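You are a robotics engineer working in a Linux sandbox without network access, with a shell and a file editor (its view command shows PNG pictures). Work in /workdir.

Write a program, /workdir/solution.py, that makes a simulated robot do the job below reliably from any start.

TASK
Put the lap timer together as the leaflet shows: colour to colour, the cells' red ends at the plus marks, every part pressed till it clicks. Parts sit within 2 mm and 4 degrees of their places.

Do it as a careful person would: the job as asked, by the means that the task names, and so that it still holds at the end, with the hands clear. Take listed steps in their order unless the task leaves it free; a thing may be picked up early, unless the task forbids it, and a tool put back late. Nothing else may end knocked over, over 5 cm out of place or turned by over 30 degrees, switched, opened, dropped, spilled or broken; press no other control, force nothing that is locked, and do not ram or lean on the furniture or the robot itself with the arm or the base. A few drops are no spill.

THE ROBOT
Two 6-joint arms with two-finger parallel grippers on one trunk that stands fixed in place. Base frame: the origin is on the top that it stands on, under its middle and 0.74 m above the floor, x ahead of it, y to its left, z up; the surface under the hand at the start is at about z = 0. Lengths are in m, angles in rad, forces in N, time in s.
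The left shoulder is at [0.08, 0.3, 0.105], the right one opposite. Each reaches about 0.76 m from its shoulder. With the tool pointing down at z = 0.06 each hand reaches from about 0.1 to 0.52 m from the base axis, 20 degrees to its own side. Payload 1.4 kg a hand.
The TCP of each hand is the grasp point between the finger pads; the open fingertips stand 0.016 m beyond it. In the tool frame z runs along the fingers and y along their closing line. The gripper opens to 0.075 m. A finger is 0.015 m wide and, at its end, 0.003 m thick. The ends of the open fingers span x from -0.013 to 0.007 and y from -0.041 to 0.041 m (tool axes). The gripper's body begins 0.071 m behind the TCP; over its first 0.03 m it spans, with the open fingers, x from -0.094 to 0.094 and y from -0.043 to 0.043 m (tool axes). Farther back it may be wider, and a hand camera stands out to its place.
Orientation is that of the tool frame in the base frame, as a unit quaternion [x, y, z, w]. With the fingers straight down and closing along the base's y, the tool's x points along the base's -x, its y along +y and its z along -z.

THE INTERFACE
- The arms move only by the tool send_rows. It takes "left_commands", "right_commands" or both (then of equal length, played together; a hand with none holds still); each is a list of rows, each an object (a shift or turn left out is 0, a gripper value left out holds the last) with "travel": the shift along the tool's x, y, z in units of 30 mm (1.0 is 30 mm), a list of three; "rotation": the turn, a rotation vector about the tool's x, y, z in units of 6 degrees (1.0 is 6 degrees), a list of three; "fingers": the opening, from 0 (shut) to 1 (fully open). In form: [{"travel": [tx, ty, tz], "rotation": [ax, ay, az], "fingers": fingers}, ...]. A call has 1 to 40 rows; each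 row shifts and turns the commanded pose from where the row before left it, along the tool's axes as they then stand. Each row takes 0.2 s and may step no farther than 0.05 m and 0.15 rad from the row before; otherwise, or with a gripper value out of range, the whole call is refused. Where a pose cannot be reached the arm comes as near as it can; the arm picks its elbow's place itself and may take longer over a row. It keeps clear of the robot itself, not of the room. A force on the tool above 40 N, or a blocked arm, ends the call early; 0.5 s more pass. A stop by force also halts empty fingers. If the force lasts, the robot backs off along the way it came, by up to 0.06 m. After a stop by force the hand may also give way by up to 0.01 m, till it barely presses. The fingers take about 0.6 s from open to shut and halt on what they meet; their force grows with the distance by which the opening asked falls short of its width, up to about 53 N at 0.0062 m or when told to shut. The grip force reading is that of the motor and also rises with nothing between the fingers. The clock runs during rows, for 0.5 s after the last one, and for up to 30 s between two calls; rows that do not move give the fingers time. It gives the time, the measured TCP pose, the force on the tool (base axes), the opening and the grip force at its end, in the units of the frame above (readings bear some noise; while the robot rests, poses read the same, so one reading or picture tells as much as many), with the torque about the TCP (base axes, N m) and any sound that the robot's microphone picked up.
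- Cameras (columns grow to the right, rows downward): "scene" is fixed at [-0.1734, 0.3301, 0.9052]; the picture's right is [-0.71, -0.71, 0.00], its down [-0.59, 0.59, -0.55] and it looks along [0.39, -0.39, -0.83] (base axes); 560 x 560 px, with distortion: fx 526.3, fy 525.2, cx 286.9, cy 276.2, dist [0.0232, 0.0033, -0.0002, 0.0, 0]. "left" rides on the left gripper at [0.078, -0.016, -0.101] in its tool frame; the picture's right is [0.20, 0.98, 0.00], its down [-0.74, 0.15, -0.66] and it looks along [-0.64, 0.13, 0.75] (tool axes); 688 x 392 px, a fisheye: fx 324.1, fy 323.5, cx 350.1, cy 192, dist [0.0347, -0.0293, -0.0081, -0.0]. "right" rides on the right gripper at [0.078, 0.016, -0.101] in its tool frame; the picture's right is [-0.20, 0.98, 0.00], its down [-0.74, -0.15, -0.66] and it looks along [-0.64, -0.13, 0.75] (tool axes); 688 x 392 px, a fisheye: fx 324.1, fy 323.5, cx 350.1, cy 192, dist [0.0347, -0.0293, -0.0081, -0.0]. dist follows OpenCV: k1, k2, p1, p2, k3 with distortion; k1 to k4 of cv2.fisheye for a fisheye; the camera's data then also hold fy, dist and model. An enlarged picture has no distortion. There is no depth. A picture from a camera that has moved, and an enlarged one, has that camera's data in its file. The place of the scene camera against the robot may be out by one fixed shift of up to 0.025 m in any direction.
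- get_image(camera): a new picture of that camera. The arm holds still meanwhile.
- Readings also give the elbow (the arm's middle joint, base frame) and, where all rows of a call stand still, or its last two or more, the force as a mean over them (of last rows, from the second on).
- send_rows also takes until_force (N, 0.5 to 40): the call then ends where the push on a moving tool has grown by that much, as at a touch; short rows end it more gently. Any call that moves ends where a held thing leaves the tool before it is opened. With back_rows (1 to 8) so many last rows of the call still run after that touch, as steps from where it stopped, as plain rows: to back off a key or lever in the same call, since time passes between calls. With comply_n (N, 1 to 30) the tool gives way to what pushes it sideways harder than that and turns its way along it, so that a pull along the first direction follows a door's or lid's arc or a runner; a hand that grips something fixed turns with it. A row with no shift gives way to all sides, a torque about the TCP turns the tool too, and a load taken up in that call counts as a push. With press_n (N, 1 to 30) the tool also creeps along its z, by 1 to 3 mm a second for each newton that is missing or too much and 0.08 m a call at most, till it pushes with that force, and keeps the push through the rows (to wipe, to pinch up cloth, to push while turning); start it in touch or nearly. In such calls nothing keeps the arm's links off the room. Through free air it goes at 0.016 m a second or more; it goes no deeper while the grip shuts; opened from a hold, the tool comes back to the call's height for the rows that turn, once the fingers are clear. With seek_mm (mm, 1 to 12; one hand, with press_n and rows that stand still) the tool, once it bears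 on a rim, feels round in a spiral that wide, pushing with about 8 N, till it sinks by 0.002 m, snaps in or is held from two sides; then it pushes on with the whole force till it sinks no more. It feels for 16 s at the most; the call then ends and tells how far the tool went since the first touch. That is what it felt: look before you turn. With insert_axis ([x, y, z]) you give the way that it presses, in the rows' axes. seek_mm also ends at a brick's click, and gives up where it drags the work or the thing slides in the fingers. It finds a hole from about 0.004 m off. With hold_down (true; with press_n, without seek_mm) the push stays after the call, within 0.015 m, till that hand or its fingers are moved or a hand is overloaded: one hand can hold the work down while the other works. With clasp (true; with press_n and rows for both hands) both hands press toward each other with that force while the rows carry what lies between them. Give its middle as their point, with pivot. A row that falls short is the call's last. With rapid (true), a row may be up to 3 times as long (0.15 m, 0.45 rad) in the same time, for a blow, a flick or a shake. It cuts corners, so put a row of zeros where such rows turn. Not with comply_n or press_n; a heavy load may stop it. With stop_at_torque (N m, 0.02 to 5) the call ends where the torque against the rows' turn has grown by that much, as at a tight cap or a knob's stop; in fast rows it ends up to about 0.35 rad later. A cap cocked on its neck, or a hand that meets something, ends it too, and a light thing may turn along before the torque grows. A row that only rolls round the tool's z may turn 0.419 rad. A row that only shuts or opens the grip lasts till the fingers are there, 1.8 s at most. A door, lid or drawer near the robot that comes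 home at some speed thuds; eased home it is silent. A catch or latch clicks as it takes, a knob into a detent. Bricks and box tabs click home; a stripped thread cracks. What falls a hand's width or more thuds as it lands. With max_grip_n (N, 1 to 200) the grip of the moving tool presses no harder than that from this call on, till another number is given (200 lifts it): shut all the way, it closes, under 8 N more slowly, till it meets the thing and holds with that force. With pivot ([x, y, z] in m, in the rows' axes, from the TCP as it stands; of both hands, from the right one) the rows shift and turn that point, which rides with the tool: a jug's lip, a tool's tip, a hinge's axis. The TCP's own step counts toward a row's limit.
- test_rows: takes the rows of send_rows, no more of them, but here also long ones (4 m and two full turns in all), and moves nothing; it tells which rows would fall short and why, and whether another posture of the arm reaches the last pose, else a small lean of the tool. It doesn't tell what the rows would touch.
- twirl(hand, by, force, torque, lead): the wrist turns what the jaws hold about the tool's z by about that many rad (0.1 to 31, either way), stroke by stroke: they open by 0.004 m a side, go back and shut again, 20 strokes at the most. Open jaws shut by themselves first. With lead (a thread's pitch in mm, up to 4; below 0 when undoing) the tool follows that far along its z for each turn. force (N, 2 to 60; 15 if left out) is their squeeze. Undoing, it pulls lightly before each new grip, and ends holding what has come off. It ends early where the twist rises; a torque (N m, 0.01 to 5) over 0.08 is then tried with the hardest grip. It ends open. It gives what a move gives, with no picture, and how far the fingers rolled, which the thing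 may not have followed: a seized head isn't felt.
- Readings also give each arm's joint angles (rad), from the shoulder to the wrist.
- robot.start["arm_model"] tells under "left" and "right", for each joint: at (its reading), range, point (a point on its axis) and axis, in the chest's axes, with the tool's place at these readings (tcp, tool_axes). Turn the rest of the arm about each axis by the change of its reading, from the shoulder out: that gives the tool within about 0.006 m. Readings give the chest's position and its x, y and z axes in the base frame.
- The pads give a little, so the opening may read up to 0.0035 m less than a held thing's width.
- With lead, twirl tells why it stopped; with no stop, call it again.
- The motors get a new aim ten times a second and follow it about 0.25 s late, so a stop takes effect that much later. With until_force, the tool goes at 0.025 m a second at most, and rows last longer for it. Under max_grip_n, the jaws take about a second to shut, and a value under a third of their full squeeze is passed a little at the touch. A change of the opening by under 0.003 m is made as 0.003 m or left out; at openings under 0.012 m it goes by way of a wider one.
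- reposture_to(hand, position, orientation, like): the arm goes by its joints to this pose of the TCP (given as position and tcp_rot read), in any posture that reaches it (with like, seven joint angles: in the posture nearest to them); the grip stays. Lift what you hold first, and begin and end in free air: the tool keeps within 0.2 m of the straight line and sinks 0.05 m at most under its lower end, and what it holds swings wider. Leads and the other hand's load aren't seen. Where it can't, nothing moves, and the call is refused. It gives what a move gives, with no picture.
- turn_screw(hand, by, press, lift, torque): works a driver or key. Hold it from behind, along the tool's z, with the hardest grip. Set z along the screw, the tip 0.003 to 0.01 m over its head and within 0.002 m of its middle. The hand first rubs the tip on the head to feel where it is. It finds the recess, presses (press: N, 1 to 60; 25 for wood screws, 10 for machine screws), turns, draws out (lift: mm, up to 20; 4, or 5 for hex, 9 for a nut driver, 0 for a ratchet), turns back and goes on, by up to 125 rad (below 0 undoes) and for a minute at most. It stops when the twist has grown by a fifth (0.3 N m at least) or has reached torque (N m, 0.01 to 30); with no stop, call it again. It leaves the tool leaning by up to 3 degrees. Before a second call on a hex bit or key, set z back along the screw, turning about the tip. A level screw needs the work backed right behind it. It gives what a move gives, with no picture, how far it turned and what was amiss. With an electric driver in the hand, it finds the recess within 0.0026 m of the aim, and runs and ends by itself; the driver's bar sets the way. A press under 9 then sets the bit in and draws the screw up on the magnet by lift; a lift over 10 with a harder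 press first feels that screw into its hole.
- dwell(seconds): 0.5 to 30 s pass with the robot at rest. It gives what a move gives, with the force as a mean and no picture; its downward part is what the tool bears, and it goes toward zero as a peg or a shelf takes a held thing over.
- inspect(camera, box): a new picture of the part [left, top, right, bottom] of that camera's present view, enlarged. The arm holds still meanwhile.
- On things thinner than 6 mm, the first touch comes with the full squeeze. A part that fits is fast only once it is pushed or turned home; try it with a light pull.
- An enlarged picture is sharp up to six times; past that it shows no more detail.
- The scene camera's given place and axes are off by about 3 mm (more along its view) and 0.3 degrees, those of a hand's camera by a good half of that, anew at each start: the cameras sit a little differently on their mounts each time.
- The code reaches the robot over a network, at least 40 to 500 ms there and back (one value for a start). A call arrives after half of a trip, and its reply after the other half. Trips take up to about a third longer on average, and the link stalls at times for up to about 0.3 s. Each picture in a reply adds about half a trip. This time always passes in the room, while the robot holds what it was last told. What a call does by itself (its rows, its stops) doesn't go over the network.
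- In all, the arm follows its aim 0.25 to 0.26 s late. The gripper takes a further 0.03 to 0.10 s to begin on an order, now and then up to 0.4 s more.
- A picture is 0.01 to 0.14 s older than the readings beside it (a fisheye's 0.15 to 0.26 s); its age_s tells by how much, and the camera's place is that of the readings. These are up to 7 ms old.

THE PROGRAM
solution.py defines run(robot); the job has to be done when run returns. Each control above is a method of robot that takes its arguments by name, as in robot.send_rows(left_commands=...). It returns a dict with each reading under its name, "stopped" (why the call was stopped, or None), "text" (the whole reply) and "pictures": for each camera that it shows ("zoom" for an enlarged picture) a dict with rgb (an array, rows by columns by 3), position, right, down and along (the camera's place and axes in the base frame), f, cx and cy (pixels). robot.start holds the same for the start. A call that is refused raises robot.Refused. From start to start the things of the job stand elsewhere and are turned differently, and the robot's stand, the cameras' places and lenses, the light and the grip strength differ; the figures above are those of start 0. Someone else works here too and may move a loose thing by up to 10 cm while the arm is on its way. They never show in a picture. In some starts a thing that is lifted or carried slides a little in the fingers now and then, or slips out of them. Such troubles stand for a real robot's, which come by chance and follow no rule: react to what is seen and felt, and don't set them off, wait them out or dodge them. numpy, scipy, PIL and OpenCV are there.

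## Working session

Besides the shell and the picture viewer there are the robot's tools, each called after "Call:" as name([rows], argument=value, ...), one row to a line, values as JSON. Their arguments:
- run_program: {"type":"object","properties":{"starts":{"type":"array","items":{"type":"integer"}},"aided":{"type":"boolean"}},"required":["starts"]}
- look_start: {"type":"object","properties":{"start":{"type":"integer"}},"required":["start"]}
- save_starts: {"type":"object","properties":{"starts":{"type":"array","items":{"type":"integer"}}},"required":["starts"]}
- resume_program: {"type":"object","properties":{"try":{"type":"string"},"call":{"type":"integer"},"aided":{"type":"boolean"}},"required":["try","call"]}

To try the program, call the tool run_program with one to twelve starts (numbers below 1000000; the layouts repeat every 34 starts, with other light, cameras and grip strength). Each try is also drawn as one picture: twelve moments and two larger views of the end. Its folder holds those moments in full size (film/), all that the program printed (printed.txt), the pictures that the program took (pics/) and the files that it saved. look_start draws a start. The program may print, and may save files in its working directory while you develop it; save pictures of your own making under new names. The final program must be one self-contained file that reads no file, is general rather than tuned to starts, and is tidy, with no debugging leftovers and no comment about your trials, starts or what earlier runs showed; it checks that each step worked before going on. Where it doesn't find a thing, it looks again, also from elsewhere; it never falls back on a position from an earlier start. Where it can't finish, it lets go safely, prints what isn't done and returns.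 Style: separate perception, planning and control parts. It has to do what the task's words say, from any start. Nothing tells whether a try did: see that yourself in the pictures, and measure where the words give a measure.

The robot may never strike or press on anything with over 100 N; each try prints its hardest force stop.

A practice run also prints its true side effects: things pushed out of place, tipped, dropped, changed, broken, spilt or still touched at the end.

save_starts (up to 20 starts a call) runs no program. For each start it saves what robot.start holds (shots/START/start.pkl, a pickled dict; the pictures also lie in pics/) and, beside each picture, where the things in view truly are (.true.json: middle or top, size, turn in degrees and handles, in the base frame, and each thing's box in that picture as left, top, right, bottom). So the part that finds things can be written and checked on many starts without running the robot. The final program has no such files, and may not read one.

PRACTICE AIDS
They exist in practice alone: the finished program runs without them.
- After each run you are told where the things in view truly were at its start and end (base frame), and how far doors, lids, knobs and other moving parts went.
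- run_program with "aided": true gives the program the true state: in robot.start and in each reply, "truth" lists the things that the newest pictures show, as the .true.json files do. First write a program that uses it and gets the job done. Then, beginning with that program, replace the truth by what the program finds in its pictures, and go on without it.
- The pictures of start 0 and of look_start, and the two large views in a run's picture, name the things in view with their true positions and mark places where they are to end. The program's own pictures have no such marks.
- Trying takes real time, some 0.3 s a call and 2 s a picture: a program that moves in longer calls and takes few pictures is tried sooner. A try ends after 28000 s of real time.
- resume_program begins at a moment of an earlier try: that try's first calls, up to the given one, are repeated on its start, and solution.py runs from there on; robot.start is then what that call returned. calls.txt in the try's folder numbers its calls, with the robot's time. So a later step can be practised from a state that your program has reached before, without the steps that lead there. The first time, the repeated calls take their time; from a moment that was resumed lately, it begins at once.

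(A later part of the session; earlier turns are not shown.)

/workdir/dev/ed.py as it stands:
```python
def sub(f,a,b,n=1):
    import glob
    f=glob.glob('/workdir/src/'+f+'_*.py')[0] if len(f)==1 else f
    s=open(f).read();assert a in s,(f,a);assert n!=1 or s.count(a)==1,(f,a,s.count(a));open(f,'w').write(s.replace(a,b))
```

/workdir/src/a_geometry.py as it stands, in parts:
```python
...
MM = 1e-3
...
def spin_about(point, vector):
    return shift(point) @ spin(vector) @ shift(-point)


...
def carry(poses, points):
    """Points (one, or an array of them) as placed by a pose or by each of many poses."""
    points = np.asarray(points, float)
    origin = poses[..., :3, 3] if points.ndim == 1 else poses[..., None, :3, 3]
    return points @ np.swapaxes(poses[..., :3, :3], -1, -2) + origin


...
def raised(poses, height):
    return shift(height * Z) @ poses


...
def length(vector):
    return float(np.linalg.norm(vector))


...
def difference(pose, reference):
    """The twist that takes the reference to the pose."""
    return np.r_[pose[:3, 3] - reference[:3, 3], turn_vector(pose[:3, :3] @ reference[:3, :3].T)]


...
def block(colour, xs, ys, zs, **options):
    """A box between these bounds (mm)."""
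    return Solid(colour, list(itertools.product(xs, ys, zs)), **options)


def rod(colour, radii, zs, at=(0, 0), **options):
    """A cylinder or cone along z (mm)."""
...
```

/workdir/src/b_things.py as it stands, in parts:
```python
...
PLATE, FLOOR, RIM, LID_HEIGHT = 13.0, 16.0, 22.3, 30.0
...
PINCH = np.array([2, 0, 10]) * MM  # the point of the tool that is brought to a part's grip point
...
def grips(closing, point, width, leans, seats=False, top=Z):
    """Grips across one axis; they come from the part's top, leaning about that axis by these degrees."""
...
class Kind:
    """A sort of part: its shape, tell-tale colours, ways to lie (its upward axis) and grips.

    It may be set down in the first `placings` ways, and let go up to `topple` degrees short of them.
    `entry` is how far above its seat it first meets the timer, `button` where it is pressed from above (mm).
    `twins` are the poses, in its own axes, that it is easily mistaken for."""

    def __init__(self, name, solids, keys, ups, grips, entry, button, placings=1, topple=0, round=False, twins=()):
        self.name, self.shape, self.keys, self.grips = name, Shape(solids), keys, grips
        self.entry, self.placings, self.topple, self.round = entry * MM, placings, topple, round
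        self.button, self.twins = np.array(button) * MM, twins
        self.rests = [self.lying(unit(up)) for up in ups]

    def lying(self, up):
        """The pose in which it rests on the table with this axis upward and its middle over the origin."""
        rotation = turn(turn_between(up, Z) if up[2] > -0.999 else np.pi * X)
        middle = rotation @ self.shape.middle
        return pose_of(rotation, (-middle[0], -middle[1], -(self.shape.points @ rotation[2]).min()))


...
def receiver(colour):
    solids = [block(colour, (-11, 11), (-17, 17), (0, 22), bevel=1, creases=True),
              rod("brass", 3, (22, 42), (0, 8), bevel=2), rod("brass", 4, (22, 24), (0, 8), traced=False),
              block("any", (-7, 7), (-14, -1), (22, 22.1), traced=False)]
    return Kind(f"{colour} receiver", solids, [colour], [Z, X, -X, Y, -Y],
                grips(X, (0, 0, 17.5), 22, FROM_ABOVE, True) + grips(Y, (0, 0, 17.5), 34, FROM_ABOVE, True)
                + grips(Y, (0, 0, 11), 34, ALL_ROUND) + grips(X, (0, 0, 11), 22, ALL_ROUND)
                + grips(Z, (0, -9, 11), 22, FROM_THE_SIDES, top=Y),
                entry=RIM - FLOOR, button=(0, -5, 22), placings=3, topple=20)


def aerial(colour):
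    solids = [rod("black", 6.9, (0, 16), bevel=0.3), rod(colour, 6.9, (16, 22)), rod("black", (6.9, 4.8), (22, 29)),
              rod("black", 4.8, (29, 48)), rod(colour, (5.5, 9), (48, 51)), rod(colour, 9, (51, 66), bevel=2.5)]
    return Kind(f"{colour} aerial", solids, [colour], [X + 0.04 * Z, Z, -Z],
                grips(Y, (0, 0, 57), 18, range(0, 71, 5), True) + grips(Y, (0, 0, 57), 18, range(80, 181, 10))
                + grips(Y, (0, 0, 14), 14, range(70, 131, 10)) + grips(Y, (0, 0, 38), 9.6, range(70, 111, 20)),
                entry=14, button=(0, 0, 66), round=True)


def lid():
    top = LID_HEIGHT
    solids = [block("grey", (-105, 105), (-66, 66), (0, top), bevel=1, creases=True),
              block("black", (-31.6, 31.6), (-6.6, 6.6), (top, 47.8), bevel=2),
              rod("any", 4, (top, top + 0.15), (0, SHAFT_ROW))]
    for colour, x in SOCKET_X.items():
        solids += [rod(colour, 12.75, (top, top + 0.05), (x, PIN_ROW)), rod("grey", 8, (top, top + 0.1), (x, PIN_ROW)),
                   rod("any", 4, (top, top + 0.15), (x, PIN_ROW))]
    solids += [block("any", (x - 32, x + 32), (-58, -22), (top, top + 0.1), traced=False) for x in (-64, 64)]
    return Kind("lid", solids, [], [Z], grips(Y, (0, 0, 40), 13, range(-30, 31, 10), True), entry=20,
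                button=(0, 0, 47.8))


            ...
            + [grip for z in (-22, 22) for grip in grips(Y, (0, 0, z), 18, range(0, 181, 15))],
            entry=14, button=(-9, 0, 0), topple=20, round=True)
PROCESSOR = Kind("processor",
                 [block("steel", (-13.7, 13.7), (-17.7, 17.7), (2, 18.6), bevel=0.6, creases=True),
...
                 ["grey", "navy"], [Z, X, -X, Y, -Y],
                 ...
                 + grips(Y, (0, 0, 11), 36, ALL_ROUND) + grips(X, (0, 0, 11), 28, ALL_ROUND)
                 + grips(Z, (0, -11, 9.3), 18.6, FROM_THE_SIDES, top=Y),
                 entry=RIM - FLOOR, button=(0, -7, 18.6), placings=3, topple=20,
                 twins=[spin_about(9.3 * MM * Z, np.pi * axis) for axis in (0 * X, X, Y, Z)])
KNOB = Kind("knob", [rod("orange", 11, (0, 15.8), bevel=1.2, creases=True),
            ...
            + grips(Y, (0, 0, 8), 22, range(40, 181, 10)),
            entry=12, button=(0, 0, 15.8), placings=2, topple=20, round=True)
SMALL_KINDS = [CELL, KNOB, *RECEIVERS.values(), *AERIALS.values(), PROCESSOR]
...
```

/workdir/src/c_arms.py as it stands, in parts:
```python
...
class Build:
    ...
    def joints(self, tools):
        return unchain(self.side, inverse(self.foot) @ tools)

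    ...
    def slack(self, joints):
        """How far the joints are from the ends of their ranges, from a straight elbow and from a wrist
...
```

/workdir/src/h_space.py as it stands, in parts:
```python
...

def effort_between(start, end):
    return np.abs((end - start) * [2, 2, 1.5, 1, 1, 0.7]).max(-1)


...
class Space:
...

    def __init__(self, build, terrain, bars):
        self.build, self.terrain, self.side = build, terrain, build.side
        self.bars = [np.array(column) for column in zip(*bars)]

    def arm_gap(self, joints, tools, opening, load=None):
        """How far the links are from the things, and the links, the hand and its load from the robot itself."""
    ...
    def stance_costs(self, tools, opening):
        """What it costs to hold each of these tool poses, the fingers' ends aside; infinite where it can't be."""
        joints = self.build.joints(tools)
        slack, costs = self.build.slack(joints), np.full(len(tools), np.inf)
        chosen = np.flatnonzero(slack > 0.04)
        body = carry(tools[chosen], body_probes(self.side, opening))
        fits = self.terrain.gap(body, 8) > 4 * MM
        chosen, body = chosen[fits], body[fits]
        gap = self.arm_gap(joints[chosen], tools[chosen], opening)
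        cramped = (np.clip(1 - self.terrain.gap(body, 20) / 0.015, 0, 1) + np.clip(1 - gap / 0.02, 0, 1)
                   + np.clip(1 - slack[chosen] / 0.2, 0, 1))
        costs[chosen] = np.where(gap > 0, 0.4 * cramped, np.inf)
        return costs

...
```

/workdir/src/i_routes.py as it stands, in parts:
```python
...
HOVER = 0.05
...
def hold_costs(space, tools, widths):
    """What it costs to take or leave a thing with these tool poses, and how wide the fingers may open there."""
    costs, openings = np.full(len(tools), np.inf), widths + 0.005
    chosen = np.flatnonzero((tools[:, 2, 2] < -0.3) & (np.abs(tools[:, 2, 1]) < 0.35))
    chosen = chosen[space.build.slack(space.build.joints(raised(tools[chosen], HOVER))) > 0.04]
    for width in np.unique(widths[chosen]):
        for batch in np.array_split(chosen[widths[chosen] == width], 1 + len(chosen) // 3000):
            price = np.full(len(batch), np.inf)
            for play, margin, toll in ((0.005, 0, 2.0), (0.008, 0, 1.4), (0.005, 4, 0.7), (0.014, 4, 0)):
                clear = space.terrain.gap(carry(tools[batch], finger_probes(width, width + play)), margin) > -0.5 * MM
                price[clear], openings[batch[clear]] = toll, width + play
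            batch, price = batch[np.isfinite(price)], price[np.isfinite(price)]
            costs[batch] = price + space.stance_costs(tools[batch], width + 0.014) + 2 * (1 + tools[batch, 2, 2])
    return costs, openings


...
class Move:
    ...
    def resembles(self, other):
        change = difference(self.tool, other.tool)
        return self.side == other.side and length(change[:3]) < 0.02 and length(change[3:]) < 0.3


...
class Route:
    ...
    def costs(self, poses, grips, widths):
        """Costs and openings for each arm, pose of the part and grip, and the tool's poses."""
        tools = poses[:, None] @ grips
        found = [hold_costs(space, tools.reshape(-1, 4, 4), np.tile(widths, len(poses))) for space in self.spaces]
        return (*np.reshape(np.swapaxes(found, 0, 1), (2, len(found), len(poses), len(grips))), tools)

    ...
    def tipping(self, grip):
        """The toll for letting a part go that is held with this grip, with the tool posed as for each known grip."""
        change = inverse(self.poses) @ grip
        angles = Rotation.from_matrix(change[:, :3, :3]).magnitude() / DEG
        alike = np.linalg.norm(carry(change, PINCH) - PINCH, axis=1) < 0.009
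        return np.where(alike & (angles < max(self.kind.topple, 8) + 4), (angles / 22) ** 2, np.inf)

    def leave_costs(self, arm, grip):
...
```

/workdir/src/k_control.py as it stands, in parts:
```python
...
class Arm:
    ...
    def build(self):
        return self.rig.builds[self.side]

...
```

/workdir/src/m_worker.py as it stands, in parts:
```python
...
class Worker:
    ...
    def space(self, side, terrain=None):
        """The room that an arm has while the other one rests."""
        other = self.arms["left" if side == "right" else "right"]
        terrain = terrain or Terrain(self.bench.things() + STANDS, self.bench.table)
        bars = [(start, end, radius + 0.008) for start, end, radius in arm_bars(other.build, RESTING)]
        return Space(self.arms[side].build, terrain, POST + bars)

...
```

```bash
cd /workdir && python - <<'E'
exec(open('/workdir/dev/ed.py').read())
# ---- things
sub('b','''    `entry` is how far above its seat it first meets the timer, `button` where it is pressed from above (mm).
    `twins` are the poses, in its own axes, that it is easily mistaken for."""

    def __init__(self, name, solids, keys, ups, grips, entry, button, placings=1, topple=0, round=False, twins=()):
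''','''    It first meets the timer `entry` mm above its seat, and once it is `catch` mm above, a push brings it home;
    `button` is where it is pushed. `twins` are the poses, in its own axes, that it is easily mistaken for."""

    def __init__(self, name, solids, keys, ups, grips, entry, catch, button, placings=1, topple=0, round=False,
                 twins=()):
''')
sub('b','''        self.entry, self.placings, self.topple, self.round = entry * MM, placings, topple, round
        self.button, self.twins = np.array(button) * MM, twins
''','''        self.entry, self.catch, self.button = entry * MM, catch * MM, np.array(button) * MM
        self.placings, self.topple, self.round, self.twins = placings, topple, round, twins
''')
sub('b','entry=RIM - FLOOR, button=(0, -5, 22)','entry=RIM - FLOOR, catch=3, button=(0, -5, 22)')
sub('b','entry=RIM - FLOOR, button=(0, -7, 18.6)','entry=RIM - FLOOR, catch=3, button=(0, -5, 19)')
sub('b','''grips(Y, (0, 0, 57), 18, range(0, 71, 5), True) + grips(Y, (0, 0, 57), 18, range(80, 181, 10))''','''grips(Y, (0, 0, 57), 18, (0, 8, 16), True) + grips(Y, (0, 0, 57), 18, range(25, 71, 5))
                + grips(Y, (0, 0, 57), 18, range(80, 181, 10))''')
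sub('b','entry=14, button=(0, 0, 66), round=True)','entry=14, catch=8, button=(0, 0, 66), placings=2, round=True)')
sub('b','''entry=20,
                button=(0, 0, 47.8))''','''entry=20,
                catch=2.5, button=(0, 0, 47.8))''')
sub('b','entry=14, button=(-9, 0, 0)','entry=14, catch=8, button=(-9, 0, 0)')
sub('b','entry=12, button=(0, 0, 15.8)','entry=12, catch=7, button=(0, 0, 15.8)')
sub('b','''(2, 18.6), bevel=0.6, creases=True),
                  block("slate", (-14, 14), (-18, 18), (0, 2), bevel=0.2),
                  rod("any", 3, (20.8, 40), (0, 6), bevel=1), rod("black", 4.2, (18.6, 20.8), (0, 6))],''','''(1.5, 19), bevel=0.9, creases=True),
                  block("slate", (-14, 14), (-18, 18), (0, 1.5), bevel=0.2),
                  rod("any", 3, (20.8, 39.5), (0, 6), bevel=1.5), rod("black", 3.9, (19, 20.8), (0, 6))],''')
sub('b','(0, -11, 9.3), 18.6,','(0, -11, 9.5), 19,')
sub('b','spin_about(9.3 * MM','spin_about(9.5 * MM')
# ---- space
sub('h','''    def __init__(self, build, terrain, bars):
        self.build, self.terrain, self.side = build, terrain, build.side
''','''    def __init__(self, build, terrain, bars, barred):
        """The bars stand for the robot's other parts; `barred` are tool poses that have proved out of reach."""
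        self.build, self.terrain, self.side, self.barred = build, terrain, build.side, barred
''')
sub('h','''        chosen = np.flatnonzero(slack > 0.04)
        body = carry''','''        for tool in self.barred:
            slack[alike(tools, tool)] = 0
        chosen = np.flatnonzero(slack > 0.04)
        body = carry''')
sub('h','''def effort_between''','''def alike(tools, tool):
    """Whether poses of the tool are nearly the same as this one."""
    change = tools - tool
    return (np.linalg.norm(change[..., :3, 3], axis=-1) < 0.015) & (np.linalg.norm(change[..., :3, :3], axis=(-2, -1)) < 0.3)


def effort_between''')
sub('i','''            costs[batch] = price + space.stance_costs(tools[batch], width + 0.014) + 2 * (1 + tools[batch, 2, 2])
''','''            costs[batch] = price + space.stance_costs(tools[batch], width + 0.01) + 2 * (1 + tools[batch, 2, 2])
            batch = batch[np.isfinite(costs[batch])]
            above = raised(tools[batch], HOVER)
            costs[batch[space.arm_gap(space.build.joints(above), above, width + 0.01) < 0]] = np.inf
''')
sub('i','''        change = difference(self.tool, other.tool)
        return self.side == other.side and length(change[:3]) < 0.02 and length(change[3:]) < 0.3
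''','''        return self.side == other.side and alike(self.tool, other.tool)
''')
sub('i','''        alike = np.linalg.norm(carry(change, PINCH) - PINCH, axis=1) < 0.009
        return np.where(alike & (angles < max(self.kind.topple, 8) + 4), (angles / 22) ** 2, np.inf)
''','''        near = np.linalg.norm(carry(change, PINCH) - PINCH, axis=1) < 0.009
        return np.where(near & (angles < self.kind.topple + 4), (angles / 22) ** 2, np.inf) + np.where(1, 0, 0)
''')
E
python - <<'E'
exec(open('/workdir/dev/ed.py').read())
sub('i','''        return np.where(near & (angles < self.kind.topple + 4), (angles / 22) ** 2, np.inf) + np.where(1, 0, 0)
''','''        leeway = self.kind.topple + 4 if self.kind.topple else max(angles[near].min(initial=8), 4) + 0.1
        return np.where(near & (angles < leeway), (angles / 22) ** 2, np.inf)
''')
E
grep -n "tipping" src/*.py
```

```text
src/i_routes.py:116:    def tipping(self, grip):
src/i_routes.py:126:        return self.stop_costs[arm] + self.tipping(grip) + self.worth[:, None]
src/i_routes.py:135:        tolls = np.array([self.tipping(grip) for grip in self.poses])
src/i_routes.py:161:        if self.seat is None or not any(np.isfinite(self.tipping(grip)[(self.poses == g).all((1, 2))]).any()
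```

```bash
cd /workdir; wc -l src/*; cat dev/ed.py; cat build.py
```

```text
   309 src/a_geometry.py
   174 src/b_things.py
   116 src/c_arms.py
   278 src/d_vision.py
   231 src/e_finding.py
    55 src/f_calibration.py
    76 src/g_bench.py
   230 src/h_space.py
   185 src/i_routes.py
   145 src/k_control.py
   136 src/m_worker.py
   161 src/n_survey.py
   286 src/p_handling.py
    71 src/z_job.py
  2453 total
def sub(f,a,b,n=1):
    import glob
    f=glob.glob('/workdir/src/'+f+'_*.py')[0] if len(f)==1 else f
    s=open(f).read();assert a in s,(f,a);assert n!=1 or s.count(a)==1,(f,a,s.count(a));open(f,'w').write(s.replace(a,b))
import sys,glob
s=''.join(open(f).read().rstrip('\n')+'\n' for f in sorted(glob.glob('/workdir/src/[a-z]_*.py')))
for extra in sys.argv[1:]: s+='\n\n'+open(f'/workdir/dev/{extra}.py').read()
open('/workdir/solution.py','w').write(s);compile(s,'solution.py','exec');print(len(s.splitlines()),'lines')
```

```bash
cd /workdir; cat src/h_space.py src/i_routes.py
```

```text
# ======================================================================================
# Planning: free space, paths through it, and places to look from
# ======================================================================================

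def spaced(low, high, step):
    return np.linspace(low, high, int(np.ceil((high - low) / step)) + 1)


def alike(tools, tool):
    """Whether poses of the tool are nearly the same as this one."""
    change = tools - tool
    return (np.linalg.norm(change[..., :3, 3], axis=-1) < 0.015) & (np.linalg.norm(change[..., :3, :3], axis=(-2, -1)) < 0.3)


def effort_between(start, end):
    return np.abs((end - start) * [2, 2, 1.5, 1, 1, 0.7]).max(-1)


def posture_line(corners):
    return np.vstack([np.linspace(a, b, int(effort_between(a, b) / 0.05) + 2) for a, b in zip(corners, corners[1:])])


@functools.cache
def finger_probes(width, opening):
    """Points of the tool on the fingers' ends, and in the room that they sweep in shutting to a width."""
    sections = (16, -3, 3), (9, -9, 4.6), (2, -16, 6.2), (-8, -25, 8.5), (-20, -35, 13)
    return np.array([(x * MM, side * y, z * MM) for z, back, thick in sections for x in spaced(back, 7.5, 7)
                     for y in (width / 2, opening / 2 + thick * MM) for side in (-1, 1)])


@functools.cache
def body_probes(side, opening):
    """Points of the tool on the fingers' roots, the gripper's body and its camera."""
    half = opening / MM / 2
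    reach = max(43, half + 26)
    points = [(x, k * y, -37) for x in spaced(-50, 9, 15) for y in (half, half + 18) for k in (-1, 1)]
    points += itertools.product(spaced(-96, 10, 16), spaced(-reach, reach, 16), [-55])
    points += itertools.product((-96, 10), spaced(-reach, reach, 30), (-72, -90))
    points += itertools.product((-95, -70), (-20, 0, 20), [-110])
    points += [(-44 + 30 * np.cos(a), 30 * np.sin(a), z) for a in evenly(8) for z in (-110, -140, -170, -200)]
    points += itertools.product(spaced(10, 70, 15), (-12, 12), [-107])
    points += itertools.product((73, 89, 105), 16 * MIRROR[side] + np.array([-16, 0, 16]), (-96, -128))
    return np.array(points) * MM


def hand_probes(side, opening, load=None):
    return np.vstack([body_probes(side, opening), finger_probes(opening, opening)] + ([] if load is None else [load]))


@functools.cache
def hand_balls(side, opening):
    """Balls (middle and radius) that fill the hand."""
    half = opening / MM / 2
    pairs = (0, half - 5, 5, 12), (-15, half - 2, -25, 29), (-78, max(half, 20) + 2, -72, 31), (-5, half + 2, -72, 26)
    return MM * np.array([(x, k * y, z, radius) for x, y, z, radius in pairs for k in (-1, 1)]
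                         + [(89, 16 * MIRROR[side], -112, 19), (45, 0, -112, 12), (-44, 0, -110, 42)])


@functools.cache
def shape_probes(shape):
    """Points all over the box that holds a shape."""
    low, high = shape.points.min(0), shape.points.max(0)
    return np.array(list(itertools.product(*(spaced(a, b, 0.02) for a, b in zip(low, high)))))


class Terrain:
    """The height of all that stands on the table, as maps in which it is widened by several margins (mm).

    Walls rise from the table's far and right edges."""

    CELL, CORNER, CELLS, MARGINS = 2 * MM, np.array([-0.5, -1.1]), np.array([750, 1100]), (0, 4, 8, 20, 50)

    def __init__(self, things, table):
        self.table, heights = table, np.full(self.CELLS, 2, np.float32)
        (_, right), (far, _) = self.cells(table)
        heights[:far, right:] = 0
        for shape, pose in things:
            for solid in shape.solids:
                self.stamp(heights, solid, pose)
        self.maps = {0: heights}
        for step in range(1, self.MARGINS[-1] // 2 + 1):
            heights = cv2.dilate(heights, cv2.getStructuringElement(step % 2, (3, 3)))
            if 2 * step in self.MARGINS:
                self.maps[2 * step] = heights

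    def cells(self, points):
        return np.clip(((points[..., :2] - self.CORNER) / self.CELL + 0.5).astype(np.int32), 0, self.CELLS - 1)

    def stamp(self, heights, solid, pose):
        points = carry(pose, solid.points)
        (i0, j0), (i1, j1) = self.cells(points.min(0) - self.CELL), self.cells(points.max(0) + self.CELL)
        spots = np.stack(np.mgrid[i0:i1 + 1, j0:j1 + 1], -1) * self.CELL + self.CORNER - pose[:2, 3]
        normals = solid.planes[:, :3] @ pose[:3, :3].T
        rise = np.where(np.abs(normals[:, 2]) < 1e-4, 1e-4, normals[:, 2])
        levels = (MM * np.hypot(*normals[:, :2].T) - solid.planes[:, 3] - spots @ normals[:, :2].T) / rise + pose[2, 3]
        top, bottom = levels[..., rise > 0].min(-1), levels[..., rise < 0].max(-1)
        window = heights[i0:i1 + 1, j0:j1 + 1]
        np.maximum(window, np.where(top > bottom, np.minimum(top, points[:, 2].max()), 0), out=window)

    def height(self, points, margin):
        cells = self.cells(points)
        return self.maps[margin][cells[..., 0], cells[..., 1]]

    def gap(self, points, margin):
        """For each set of points, the least height of one of them over what lies within the margin of it."""
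        return (points[..., 2] - self.height(points, margin)).min(-1)

    def wall_gap(self, points):
        return np.minimum(self.table[1, 0] - points[..., 0], points[..., 1] - self.table[0, 1]).min(-1)

    def fall_risk(self, points):
        """For each set of points, how bad it would be if a thing there fell: from high, onto others, or off the table."""
        middle = points.mean(-2)
        inside = np.minimum(middle[..., :2] - self.table[0], self.table[1] - middle[..., :2]).min(-1)
        return points[..., 2].min(-1) / 0.04 + 2 * (self.height(middle, 20) > 0.01) + np.maximum(0.16 - inside, 0) / 0.02


class Space:
    """The room that one arm has, among the things on the table and the robot's other parts."""

    def __init__(self, build, terrain, bars, barred):
        """The bars stand for the robot's other parts; `barred` are tool poses that have proved out of reach."""
        self.build, self.terrain, self.side, self.barred = build, terrain, build.side, barred
        self.bars = [np.array(column) for column in zip(*bars)]

    def arm_gap(self, joints, tools, opening, load=None):
        """How far the links are from the things, and the links, the hand and its load from the robot itself."""
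        shoulder, elbow, forearm_end, wrist, motor = np.moveaxis(self.build.knuckles(joints), -2, 0)
        links = np.stack([*np.linspace(elbow, forearm_end, 4), wrist, motor], 1)
        girths = np.array([0.045, 0.04, 0.04, 0.05, 0.045, 0.038])
        balls = hand_balls(self.side, opening)
        if load is not None:
            balls = np.vstack([balls, [(*point, 0.012) for point in load[::1 + len(load) // 50]]])
        hand, radii = carry(tools, balls[:, :3]), balls[:, 3]
        starts, ends, thickness = self.bars
        others = gaps_to_segment(np.hstack([links, hand])[:, :, None], starts, ends) - thickness
        column = gaps_to_segment(hand, foot_of(self.side), shoulder[:, None]) - 0.046
        upper_arm = gaps_to_segment(hand, shoulder[:, None], elbow[:, None]) - 0.042
        forearm = gaps_to_segment(hand, elbow[:, None], forearm_end[:, None]) - 0.035
        return np.minimum.reduce([self.terrain.gap(links, 50) - 0.045, self.terrain.wall_gap(links) - 0.06,
                                  (others.min(2) - np.r_[girths, radii]).min(1),
                                  (np.minimum.reduce([column, upper_arm, forearm]) - radii).min(1)])

    def stance_costs(self, tools, opening):
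        """What it costs to hold each of these tool poses, the fingers' ends aside; infinite where it can't be."""
        joints = self.build.joints(tools)
        slack, costs = self.build.slack(joints), np.full(len(tools), np.inf)
        for tool in self.barred:
            slack[alike(tools, tool)] = 0
        chosen = np.flatnonzero(slack > 0.04)
        body = carry(tools[chosen], body_probes(self.side, opening))
        fits = self.terrain.gap(body, 8) > 4 * MM
        chosen, body = chosen[fits], body[fits]
        gap = self.arm_gap(joints[chosen], tools[chosen], opening)
        cramped = (np.clip(1 - self.terrain.gap(body, 20) / 0.015, 0, 1) + np.clip(1 - gap / 0.02, 0, 1)
                   + np.clip(1 - slack[chosen] / 0.2, 0, 1))
        costs[chosen] = np.where(gap > 0, 0.4 * cramped, np.inf)
        return costs

    def is_clear(self, tools, opening, load=None):
        return self.terrain.gap(carry(tools, hand_probes(self.side, opening, load)), 8) > 8 * MM

    def clear_above(self, tool, height, opening, load=None):
        """The lowest pose, at least this high over a tool pose, in which the hand and its load are well clear."""
        tools = over(tool, height + np.arange(0, 0.09, 0.01))
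        clear = self.is_clear(tools, opening, load) & np.isfinite(self.stance_costs(tools, opening))
        return tools[clear.argmax()] if clear.any() else None

    def paths(self, start, goal, opening, load=None):
        """Free ways between two postures as lists of postures, the best first. The load is a set of tool points."""
        lift, probes = np.eye(6)[1], hand_probes(self.side, opening, load)
        simple = [(start - a * lift, goal - b * lift) for a, b in itertools.product((0, 0.12, 0.3, 0.6), repeat=2)]
        random = np.random.default_rng(0).normal(size=(120, 2, 6)) * 0.3 + [0, -0.4, 0, 0, 0, 0]
        families = [(posture_line([start, *detour, goal]) for detour in detours)
                    for detours in (simple, [start, goal] + random, (start + goal) / 2 + 1.5 * random)]
        if load is not None:
            families[0] = itertools.chain(families[0], self.low_ways(start, goal, probes))
        for family in families:
            found = [(self.passage_cost(joints, probes, opening, load), joints) for joints in family]
            yield from (joints for cost, joints in sorted(found, key=lambda entry: entry[0])[:3] if np.isfinite(cost))

    def low_ways(self, start, goal, probes):
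        """Ways that bend to one side or the other and rise only over what lies in their path."""
        first, last = self.build.tool(np.array([start, goal]))
        span = (last - first)[:3, 3]
        for bend in (0, -0.05, 0.05, -0.1, 0.1, -0.17, 0.17):
            count = 3 + int(max((length(span) + 2 * abs(bend)) / 0.012, effort_between(start, goal) / 0.05))
            shares = np.linspace(0, 1, count)[:, None]
            tools = self.build.tool(start + shares * (goal - start))
            tools[:, :3, 3] = first[:3, 3] + shares * span + bend * np.sin(np.pi * shares) * unit(np.cross(Z, span))
            needs = np.clip(0.016 - self.terrain.gap(carry(tools, probes), 20), 0, 0.2)
            tools[:, 2, 3] += (needs - 0.005 * count * np.abs(shares - shares.T)).max(1)
            yield np.vstack([start, self.build.joints(tools), goal])

    def passage_cost(self, joints, probes, opening, load):
        """A price on a way's length and risks; no posture may be worse off than the ends are, nor touch anything."""
        if self.build.slack(joints).min() < min(self.build.slack(joints[[0, -1]]).min(), 0.02):
            return np.inf
        tools = self.build.tool(joints)
        points = carry(tools, probes)
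        for gap, least in ((self.terrain.gap(points, 8), 5 * MM), (self.arm_gap(joints, tools, opening, load), 0)):
            if gap.min() < min(gap[0] - MM, gap[-1] - MM, least):
                return np.inf
        steps, wide = effort_between(joints[:-1], joints[1:]), self.terrain.gap(points, 20)
        if load is None:
            price, wide = steps.sum(), np.minimum(wide, points[..., 2].min(1) - 0.04) - 0.01
        else:
            price = steps @ (1 + self.terrain.fall_risk(carry(tools[1:], load)))
        return price + 0.4 * np.sum(np.clip(0.6 - wide / 0.025, 0, 1) ** 2 + np.clip(1 - gap / 0.015, 0, 1) ** 2)

    def viewpoints(self, mount, target, distance, screens):
        """Postures that show a point from about this distance, with the lines of sight and the costs."""
        tilts = [0 * X] + [tilt * DEG * turn(a * Z) @ X for tilt in (14, 28, 42, 56) for a in evenly(12)]
        rolls = spin(np.pi * X) @ spins(2, evenly(18))
        frames = np.concatenate([spin(tilt) @ rolls for tilt in tilts])
        stretches = np.repeat((0.8, 1, 1.3, 1.8), len(frames))
        frames = np.tile(frames, (4, 1, 1))
        sights = frames[:, :3, 2].copy()
        frames[:, :3, 3] = target - sights * (distance * stretches)[:, None]
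        tools = frames @ spins(0, -18 * DEG) @ inverse(mount)
        costs = self.stance_costs(tools, FULL_OPENING) + 3 * np.abs(np.log(stretches)) + 5 * (1 + sights[:, 2])
        chosen = np.flatnonzero(np.isfinite(costs))
        hand = carry(tools[chosen], hand_probes(self.side, FULL_OPENING))
        chosen = chosen[(self.terrain.gap(hand, 20) > 0.01) & (hand[..., 2].min(1) > 0.06)]
        for shape, pose in screens:
            depth, _ = shape.cast(carry(inverse(pose), target + 0.01 * Z), -sights[chosen] @ pose[:3, :3])
            chosen = chosen[depth > distance * stretches[chosen]]
        return self.build.joints(tools[chosen]), sights[chosen], costs[chosen]


# ======================================================================================
# Planning: which arm and grip take a part to its seat, and where it is set down on the way
# ======================================================================================

HOVER = 0.05


def turnings(kind, pose):
    """The poses, all alike to look at, in which a part's grips are worth trying."""
    if not kind.round:
        return pose[None]
    return pose @ spins(2, evenly(24) if abs(pose[2, 2]) > 0.9 else [heading(pose[2, :2])])


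def hold_costs(space, tools, widths):
    """What it costs to take or leave a thing with these tool poses, and how wide the fingers may open there."""
    costs, openings = np.full(len(tools), np.inf), widths + 0.005
    chosen = np.flatnonzero((tools[:, 2, 2] < -0.3) & (np.abs(tools[:, 2, 1]) < 0.35))
    chosen = chosen[space.build.slack(space.build.joints(raised(tools[chosen], HOVER))) > 0.04]
    for width in np.unique(widths[chosen]):
        for batch in np.array_split(chosen[widths[chosen] == width], 1 + len(chosen) // 3000):
            price = np.full(len(batch), np.inf)
            for play, margin, toll in ((0.005, 0, 2.0), (0.008, 0, 1.4), (0.005, 4, 0.7), (0.014, 4, 0)):
                clear = space.terrain.gap(carry(tools[batch], finger_probes(width, width + play)), margin) > -0.5 * MM
                price[clear], openings[batch[clear]] = toll, width + play
            batch, price = batch[np.isfinite(price)], price[np.isfinite(price)]
            costs[batch] = price + space.stance_costs(tools[batch], width + 0.01) + 2 * (1 + tools[batch, 2, 2])
            batch = batch[np.isfinite(costs[batch])]
            above = raised(tools[batch], HOVER)
            costs[batch[space.arm_gap(space.build.joints(above), above, width + 0.01) < 0]] = np.inf
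    return costs, openings


def free_spots(terrain, bench, radius, near, count=14):
    """Open places of the table within reach, well apart, the first of them close to a point."""
    spots = Bench.SPOTS
    free = bench.on_table(spots, 0.08) & (terrain.height(spots, 8) < MM)
    room = np.minimum(0.01 * cv2.distanceTransform(free.astype(np.uint8), cv2.DIST_L2, 5), radius + 0.05)
    reach = np.array([np.linalg.norm(spots - foot_of(side), axis=-1) for side in MIRROR])
    merit = np.where((room > min(radius, 0.06) + 0.015) & ((reach > 0.15) & (reach < 0.55)).any(0),
                     room + 0.01 * (reach < 0.48).all(0) - 0.15 * np.linalg.norm(spots - near, axis=-1), -np.inf)
    chosen = []
    while len(chosen) < count and np.isfinite(merit.max()):
        chosen.append(spots.reshape(-1, 3)[merit.argmax()])
        merit[np.linalg.norm(spots - chosen[-1], axis=-1) < 0.04 + 0.005 * len(chosen)] = -np.inf
    return np.reshape(chosen, (-1, 3))


class Move:
    """An arm, the pose of its tool, the pose of the part there, and the fingers' width and opening."""

    def __init__(self, side, tool, pose, width, opening, cost):
        self.side, self.tool, self.pose, self.width, self.opening, self.cost = side, tool, pose, width, opening, cost

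    def resembles(self, other):
        return self.side == other.side and alike(self.tool, other.tool)


def end_first(tool, cell):
    """Poses of the tool that dip one end of a cell into its holder and draw it up to the wall there,
    so that the other end clears its own wall. Both poses given are those at the seat."""
    along = cell[:3, 2] * (1 if cell[:3, 2] @ tool[:3, 2] >= 0 else -1)
    steps = (-3, 23, 6), (-3, 19, 6), (-3, 16, 6), (-3, 14, 6), (1.5, 14, 6), (2, 13, 6), (2, 9, 6), (0.5, 6, 0)
    return [shift((ahead * along + height * Z) * MM) @ spin_about(cell[:3, 3], tilt * DEG * np.cross(Z, along)) @ tool
            for ahead, height, tilt in steps]


class Route:
    """The costs of all ways to bring one part to its seat, for each arm and grip that may hold it.

    Without a seat, the goal is just to put the part out of the way. The more trouble the part has given,
    the more chance has a say in the choice, so that what failed isn't simply tried again."""

    REGRIP = 2.5

    def __init__(self, spaces, bench, part, seat):
        self.spaces, self.bench, self.kind, self.seat = spaces, bench, part.kind, seat
        self.origin, self.whim = part.pose[:3, 3], min(0.5 * part.troubles, 2.5)
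        self.random = np.random.default_rng(part.troubles)
        self.poses = np.array([grip.pose for grip in self.kind.grips])
        self.widths = np.array([grip.width for grip in self.kind.grips])
        self.to_go = np.full((len(spaces), len(self.poses)), np.inf)
        if seat is not None:
            seating = np.array([grip.seats for grip in self.kind.grips])
            self.to_go[:, seating] = self.seat_costs(self.poses[seating], self.widths[seating])[0].min(1)
        self.places = self.stop_costs = self.stop_openings = self.detours = self.worth = None
        self.depth = 0

    def costs(self, poses, grips, widths):
        """Costs and openings for each arm, pose of the part and grip, and the tool's poses."""
        tools = poses[:, None] @ grips
        found = [hold_costs(space, tools.reshape(-1, 4, 4), np.tile(widths, len(poses))) for space in self.spaces]
        return (*np.reshape(np.swapaxes(found, 0, 1), (2, len(found), len(poses), len(grips))), tools)

    def seat_costs(self, grips, widths):
        """As costs, at the seat; there the camera should look down on the work."""
        costs, openings, tools = self.costs(turnings(self.kind, self.seat), grips, widths)
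        return costs + 6 * np.clip(-tools[..., 2, 0] - 0.2, 0, 1), openings, tools

    def survey_places(self):
        kind, terrain = self.kind, self.spaces[0].terrain
        spots = free_spots(terrain, self.bench, kind.shape.radius, self.origin)
        if self.seat is None:
            spots = spots[np.linalg.norm(spots - self.origin, axis=1) > 0.1]
        places = np.reshape([flat_pose(x, y, angle) @ rest for x, y, _ in spots for angle in evenly(12)
                             for rest in kind.rests[:kind.placings]], (-1, 4, 4))
        self.places = places[terrain.height(carry(places, shape_probes(kind.shape)), 20).max(1, initial=0) < MM]
        self.stop_costs, self.stop_openings, _ = self.costs(self.places, self.poses, self.widths)
        spots = self.places[:, :3, 3]
        self.detours = (4 * np.linalg.norm(spots - self.origin, axis=1) + 0.5 * terrain.fall_risk(spots[:, None])
                        + 2 * np.linalg.norm(spots - self.bench.base[:3, 3], axis=1) - 0.8
                        + self.whim * self.random.random(len(spots)))

    def tipping(self, grip):
        """The toll for letting a part go that is held with this grip, with the tool posed as for each known grip."""
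        change = inverse(self.poses) @ grip
        angles = Rotation.from_matrix(change[:, :3, :3]).magnitude() / DEG
        near = np.linalg.norm(carry(change, PINCH) - PINCH, axis=1) < 0.009
        leeway = self.kind.topple + 4 if self.kind.topple else max(angles[near].min(initial=8), 4) + 0.1
        return np.where(near & (angles < leeway), (angles / 22) ** 2, np.inf)

    def leave_costs(self, arm, grip):
        """For each place and each way to pose the tool there: the cost of leaving the part, and of all after."""
        return self.stop_costs[arm] + self.tipping(grip) + self.worth[:, None]

    def deepen(self):
        """Allow for setting the part down once more."""
        if self.places is None:
            self.survey_places()
        onward = 0 if self.seat is None else (self.stop_costs + self.to_go[:, None]).min((0, 2))
        self.worth = self.REGRIP + self.detours + onward
        leaving = (self.stop_costs + self.worth[:, None]).min(1, initial=np.inf)
        tolls = np.array([self.tipping(grip) for grip in self.poses])
        self.to_go = np.minimum(self.to_go, (leaving[:, None] + tolls).min(2))
        self.depth += 1

    def choices(self, pose):
        """How many ways there are to take the part from a pose."""
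        return np.isfinite(self.costs(turnings(self.kind, pose), self.poses, self.widths)[0]).sum()

    def takings(self, pose, begun=None):
        """Ways to take the part from a pose, the best first; those like a move already begun are preferred."""
        poses = turnings(self.kind, pose)
        costs, openings, tools = self.costs(poses, self.poses, self.widths)
        while np.isfinite(costs).any() and self.depth < 3 and (
                (costs + self.to_go[:, None]).min() > self.REGRIP * (self.depth + 1) + 1):
            self.deepen()
        costs += self.to_go[:, None] + self.whim * np.random.default_rng(int(10 * self.whim)).random(costs.shape)
        if begun:
            changes = np.linalg.norm(tools - begun.tool, axis=(2, 3))
            costs += [1.5 * (np.minimum(changes, 1) if space.side == begun.side else 1 + 0 * changes)
                      for space in self.spaces]
        return [Move(self.spaces[a].side, tools[p, g], poses[p], self.widths[g], openings[a, p, g], costs[a, p, g])
                for a, p, g in cheapest(costs)]

    def seatings(self, side, grip, width):
        """Ways to seat the part while it is held like this, the best first."""
        known = [g.pose for g in self.kind.grips if g.seats and g.width == width]
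        if self.seat is None or not any(np.isfinite(self.tipping(grip)[(self.poses == g).all((1, 2))]).any()
                                        for g in known):
            return []
        costs, openings, tools = self.seat_costs(grip[None], np.array([width]))
        arm = list(MIRROR).index(side)
        return [Move(side, tools[p, 0], tools[p, 0] @ inverse(grip), width, openings[arm, p, 0], costs[arm, p, 0])
                for p, _ in cheapest(costs[arm])]

    def leavings(self, side, grip, width):
        """Ways to set the part down on the table while it is held like this, the best first."""
        arm = list(MIRROR).index(side)
        while self.depth == 0 or (self.depth < 3 and not np.isfinite(self.leave_costs(arm, grip)).any()):
            self.deepen()
        costs, moves = self.leave_costs(arm, grip), []
        for p, g in cheapest(costs):
            tool = self.places[p] @ self.poses[g]
            tool = raised(tool, -carry(tool @ inverse(grip), self.kind.shape.points)[:, 2].min())
            moves.append(Move(side, tool, self.places[p], width, self.stop_openings[arm, p, g], costs[p, g]))
        return moves


def cheapest(costs, count=40):
    """The indices of the least finite costs."""
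    order = np.argsort(costs, axis=None)[:count]
    return [np.unravel_index(i, costs.shape) for i in order if np.isfinite(costs.flat[i])]
```

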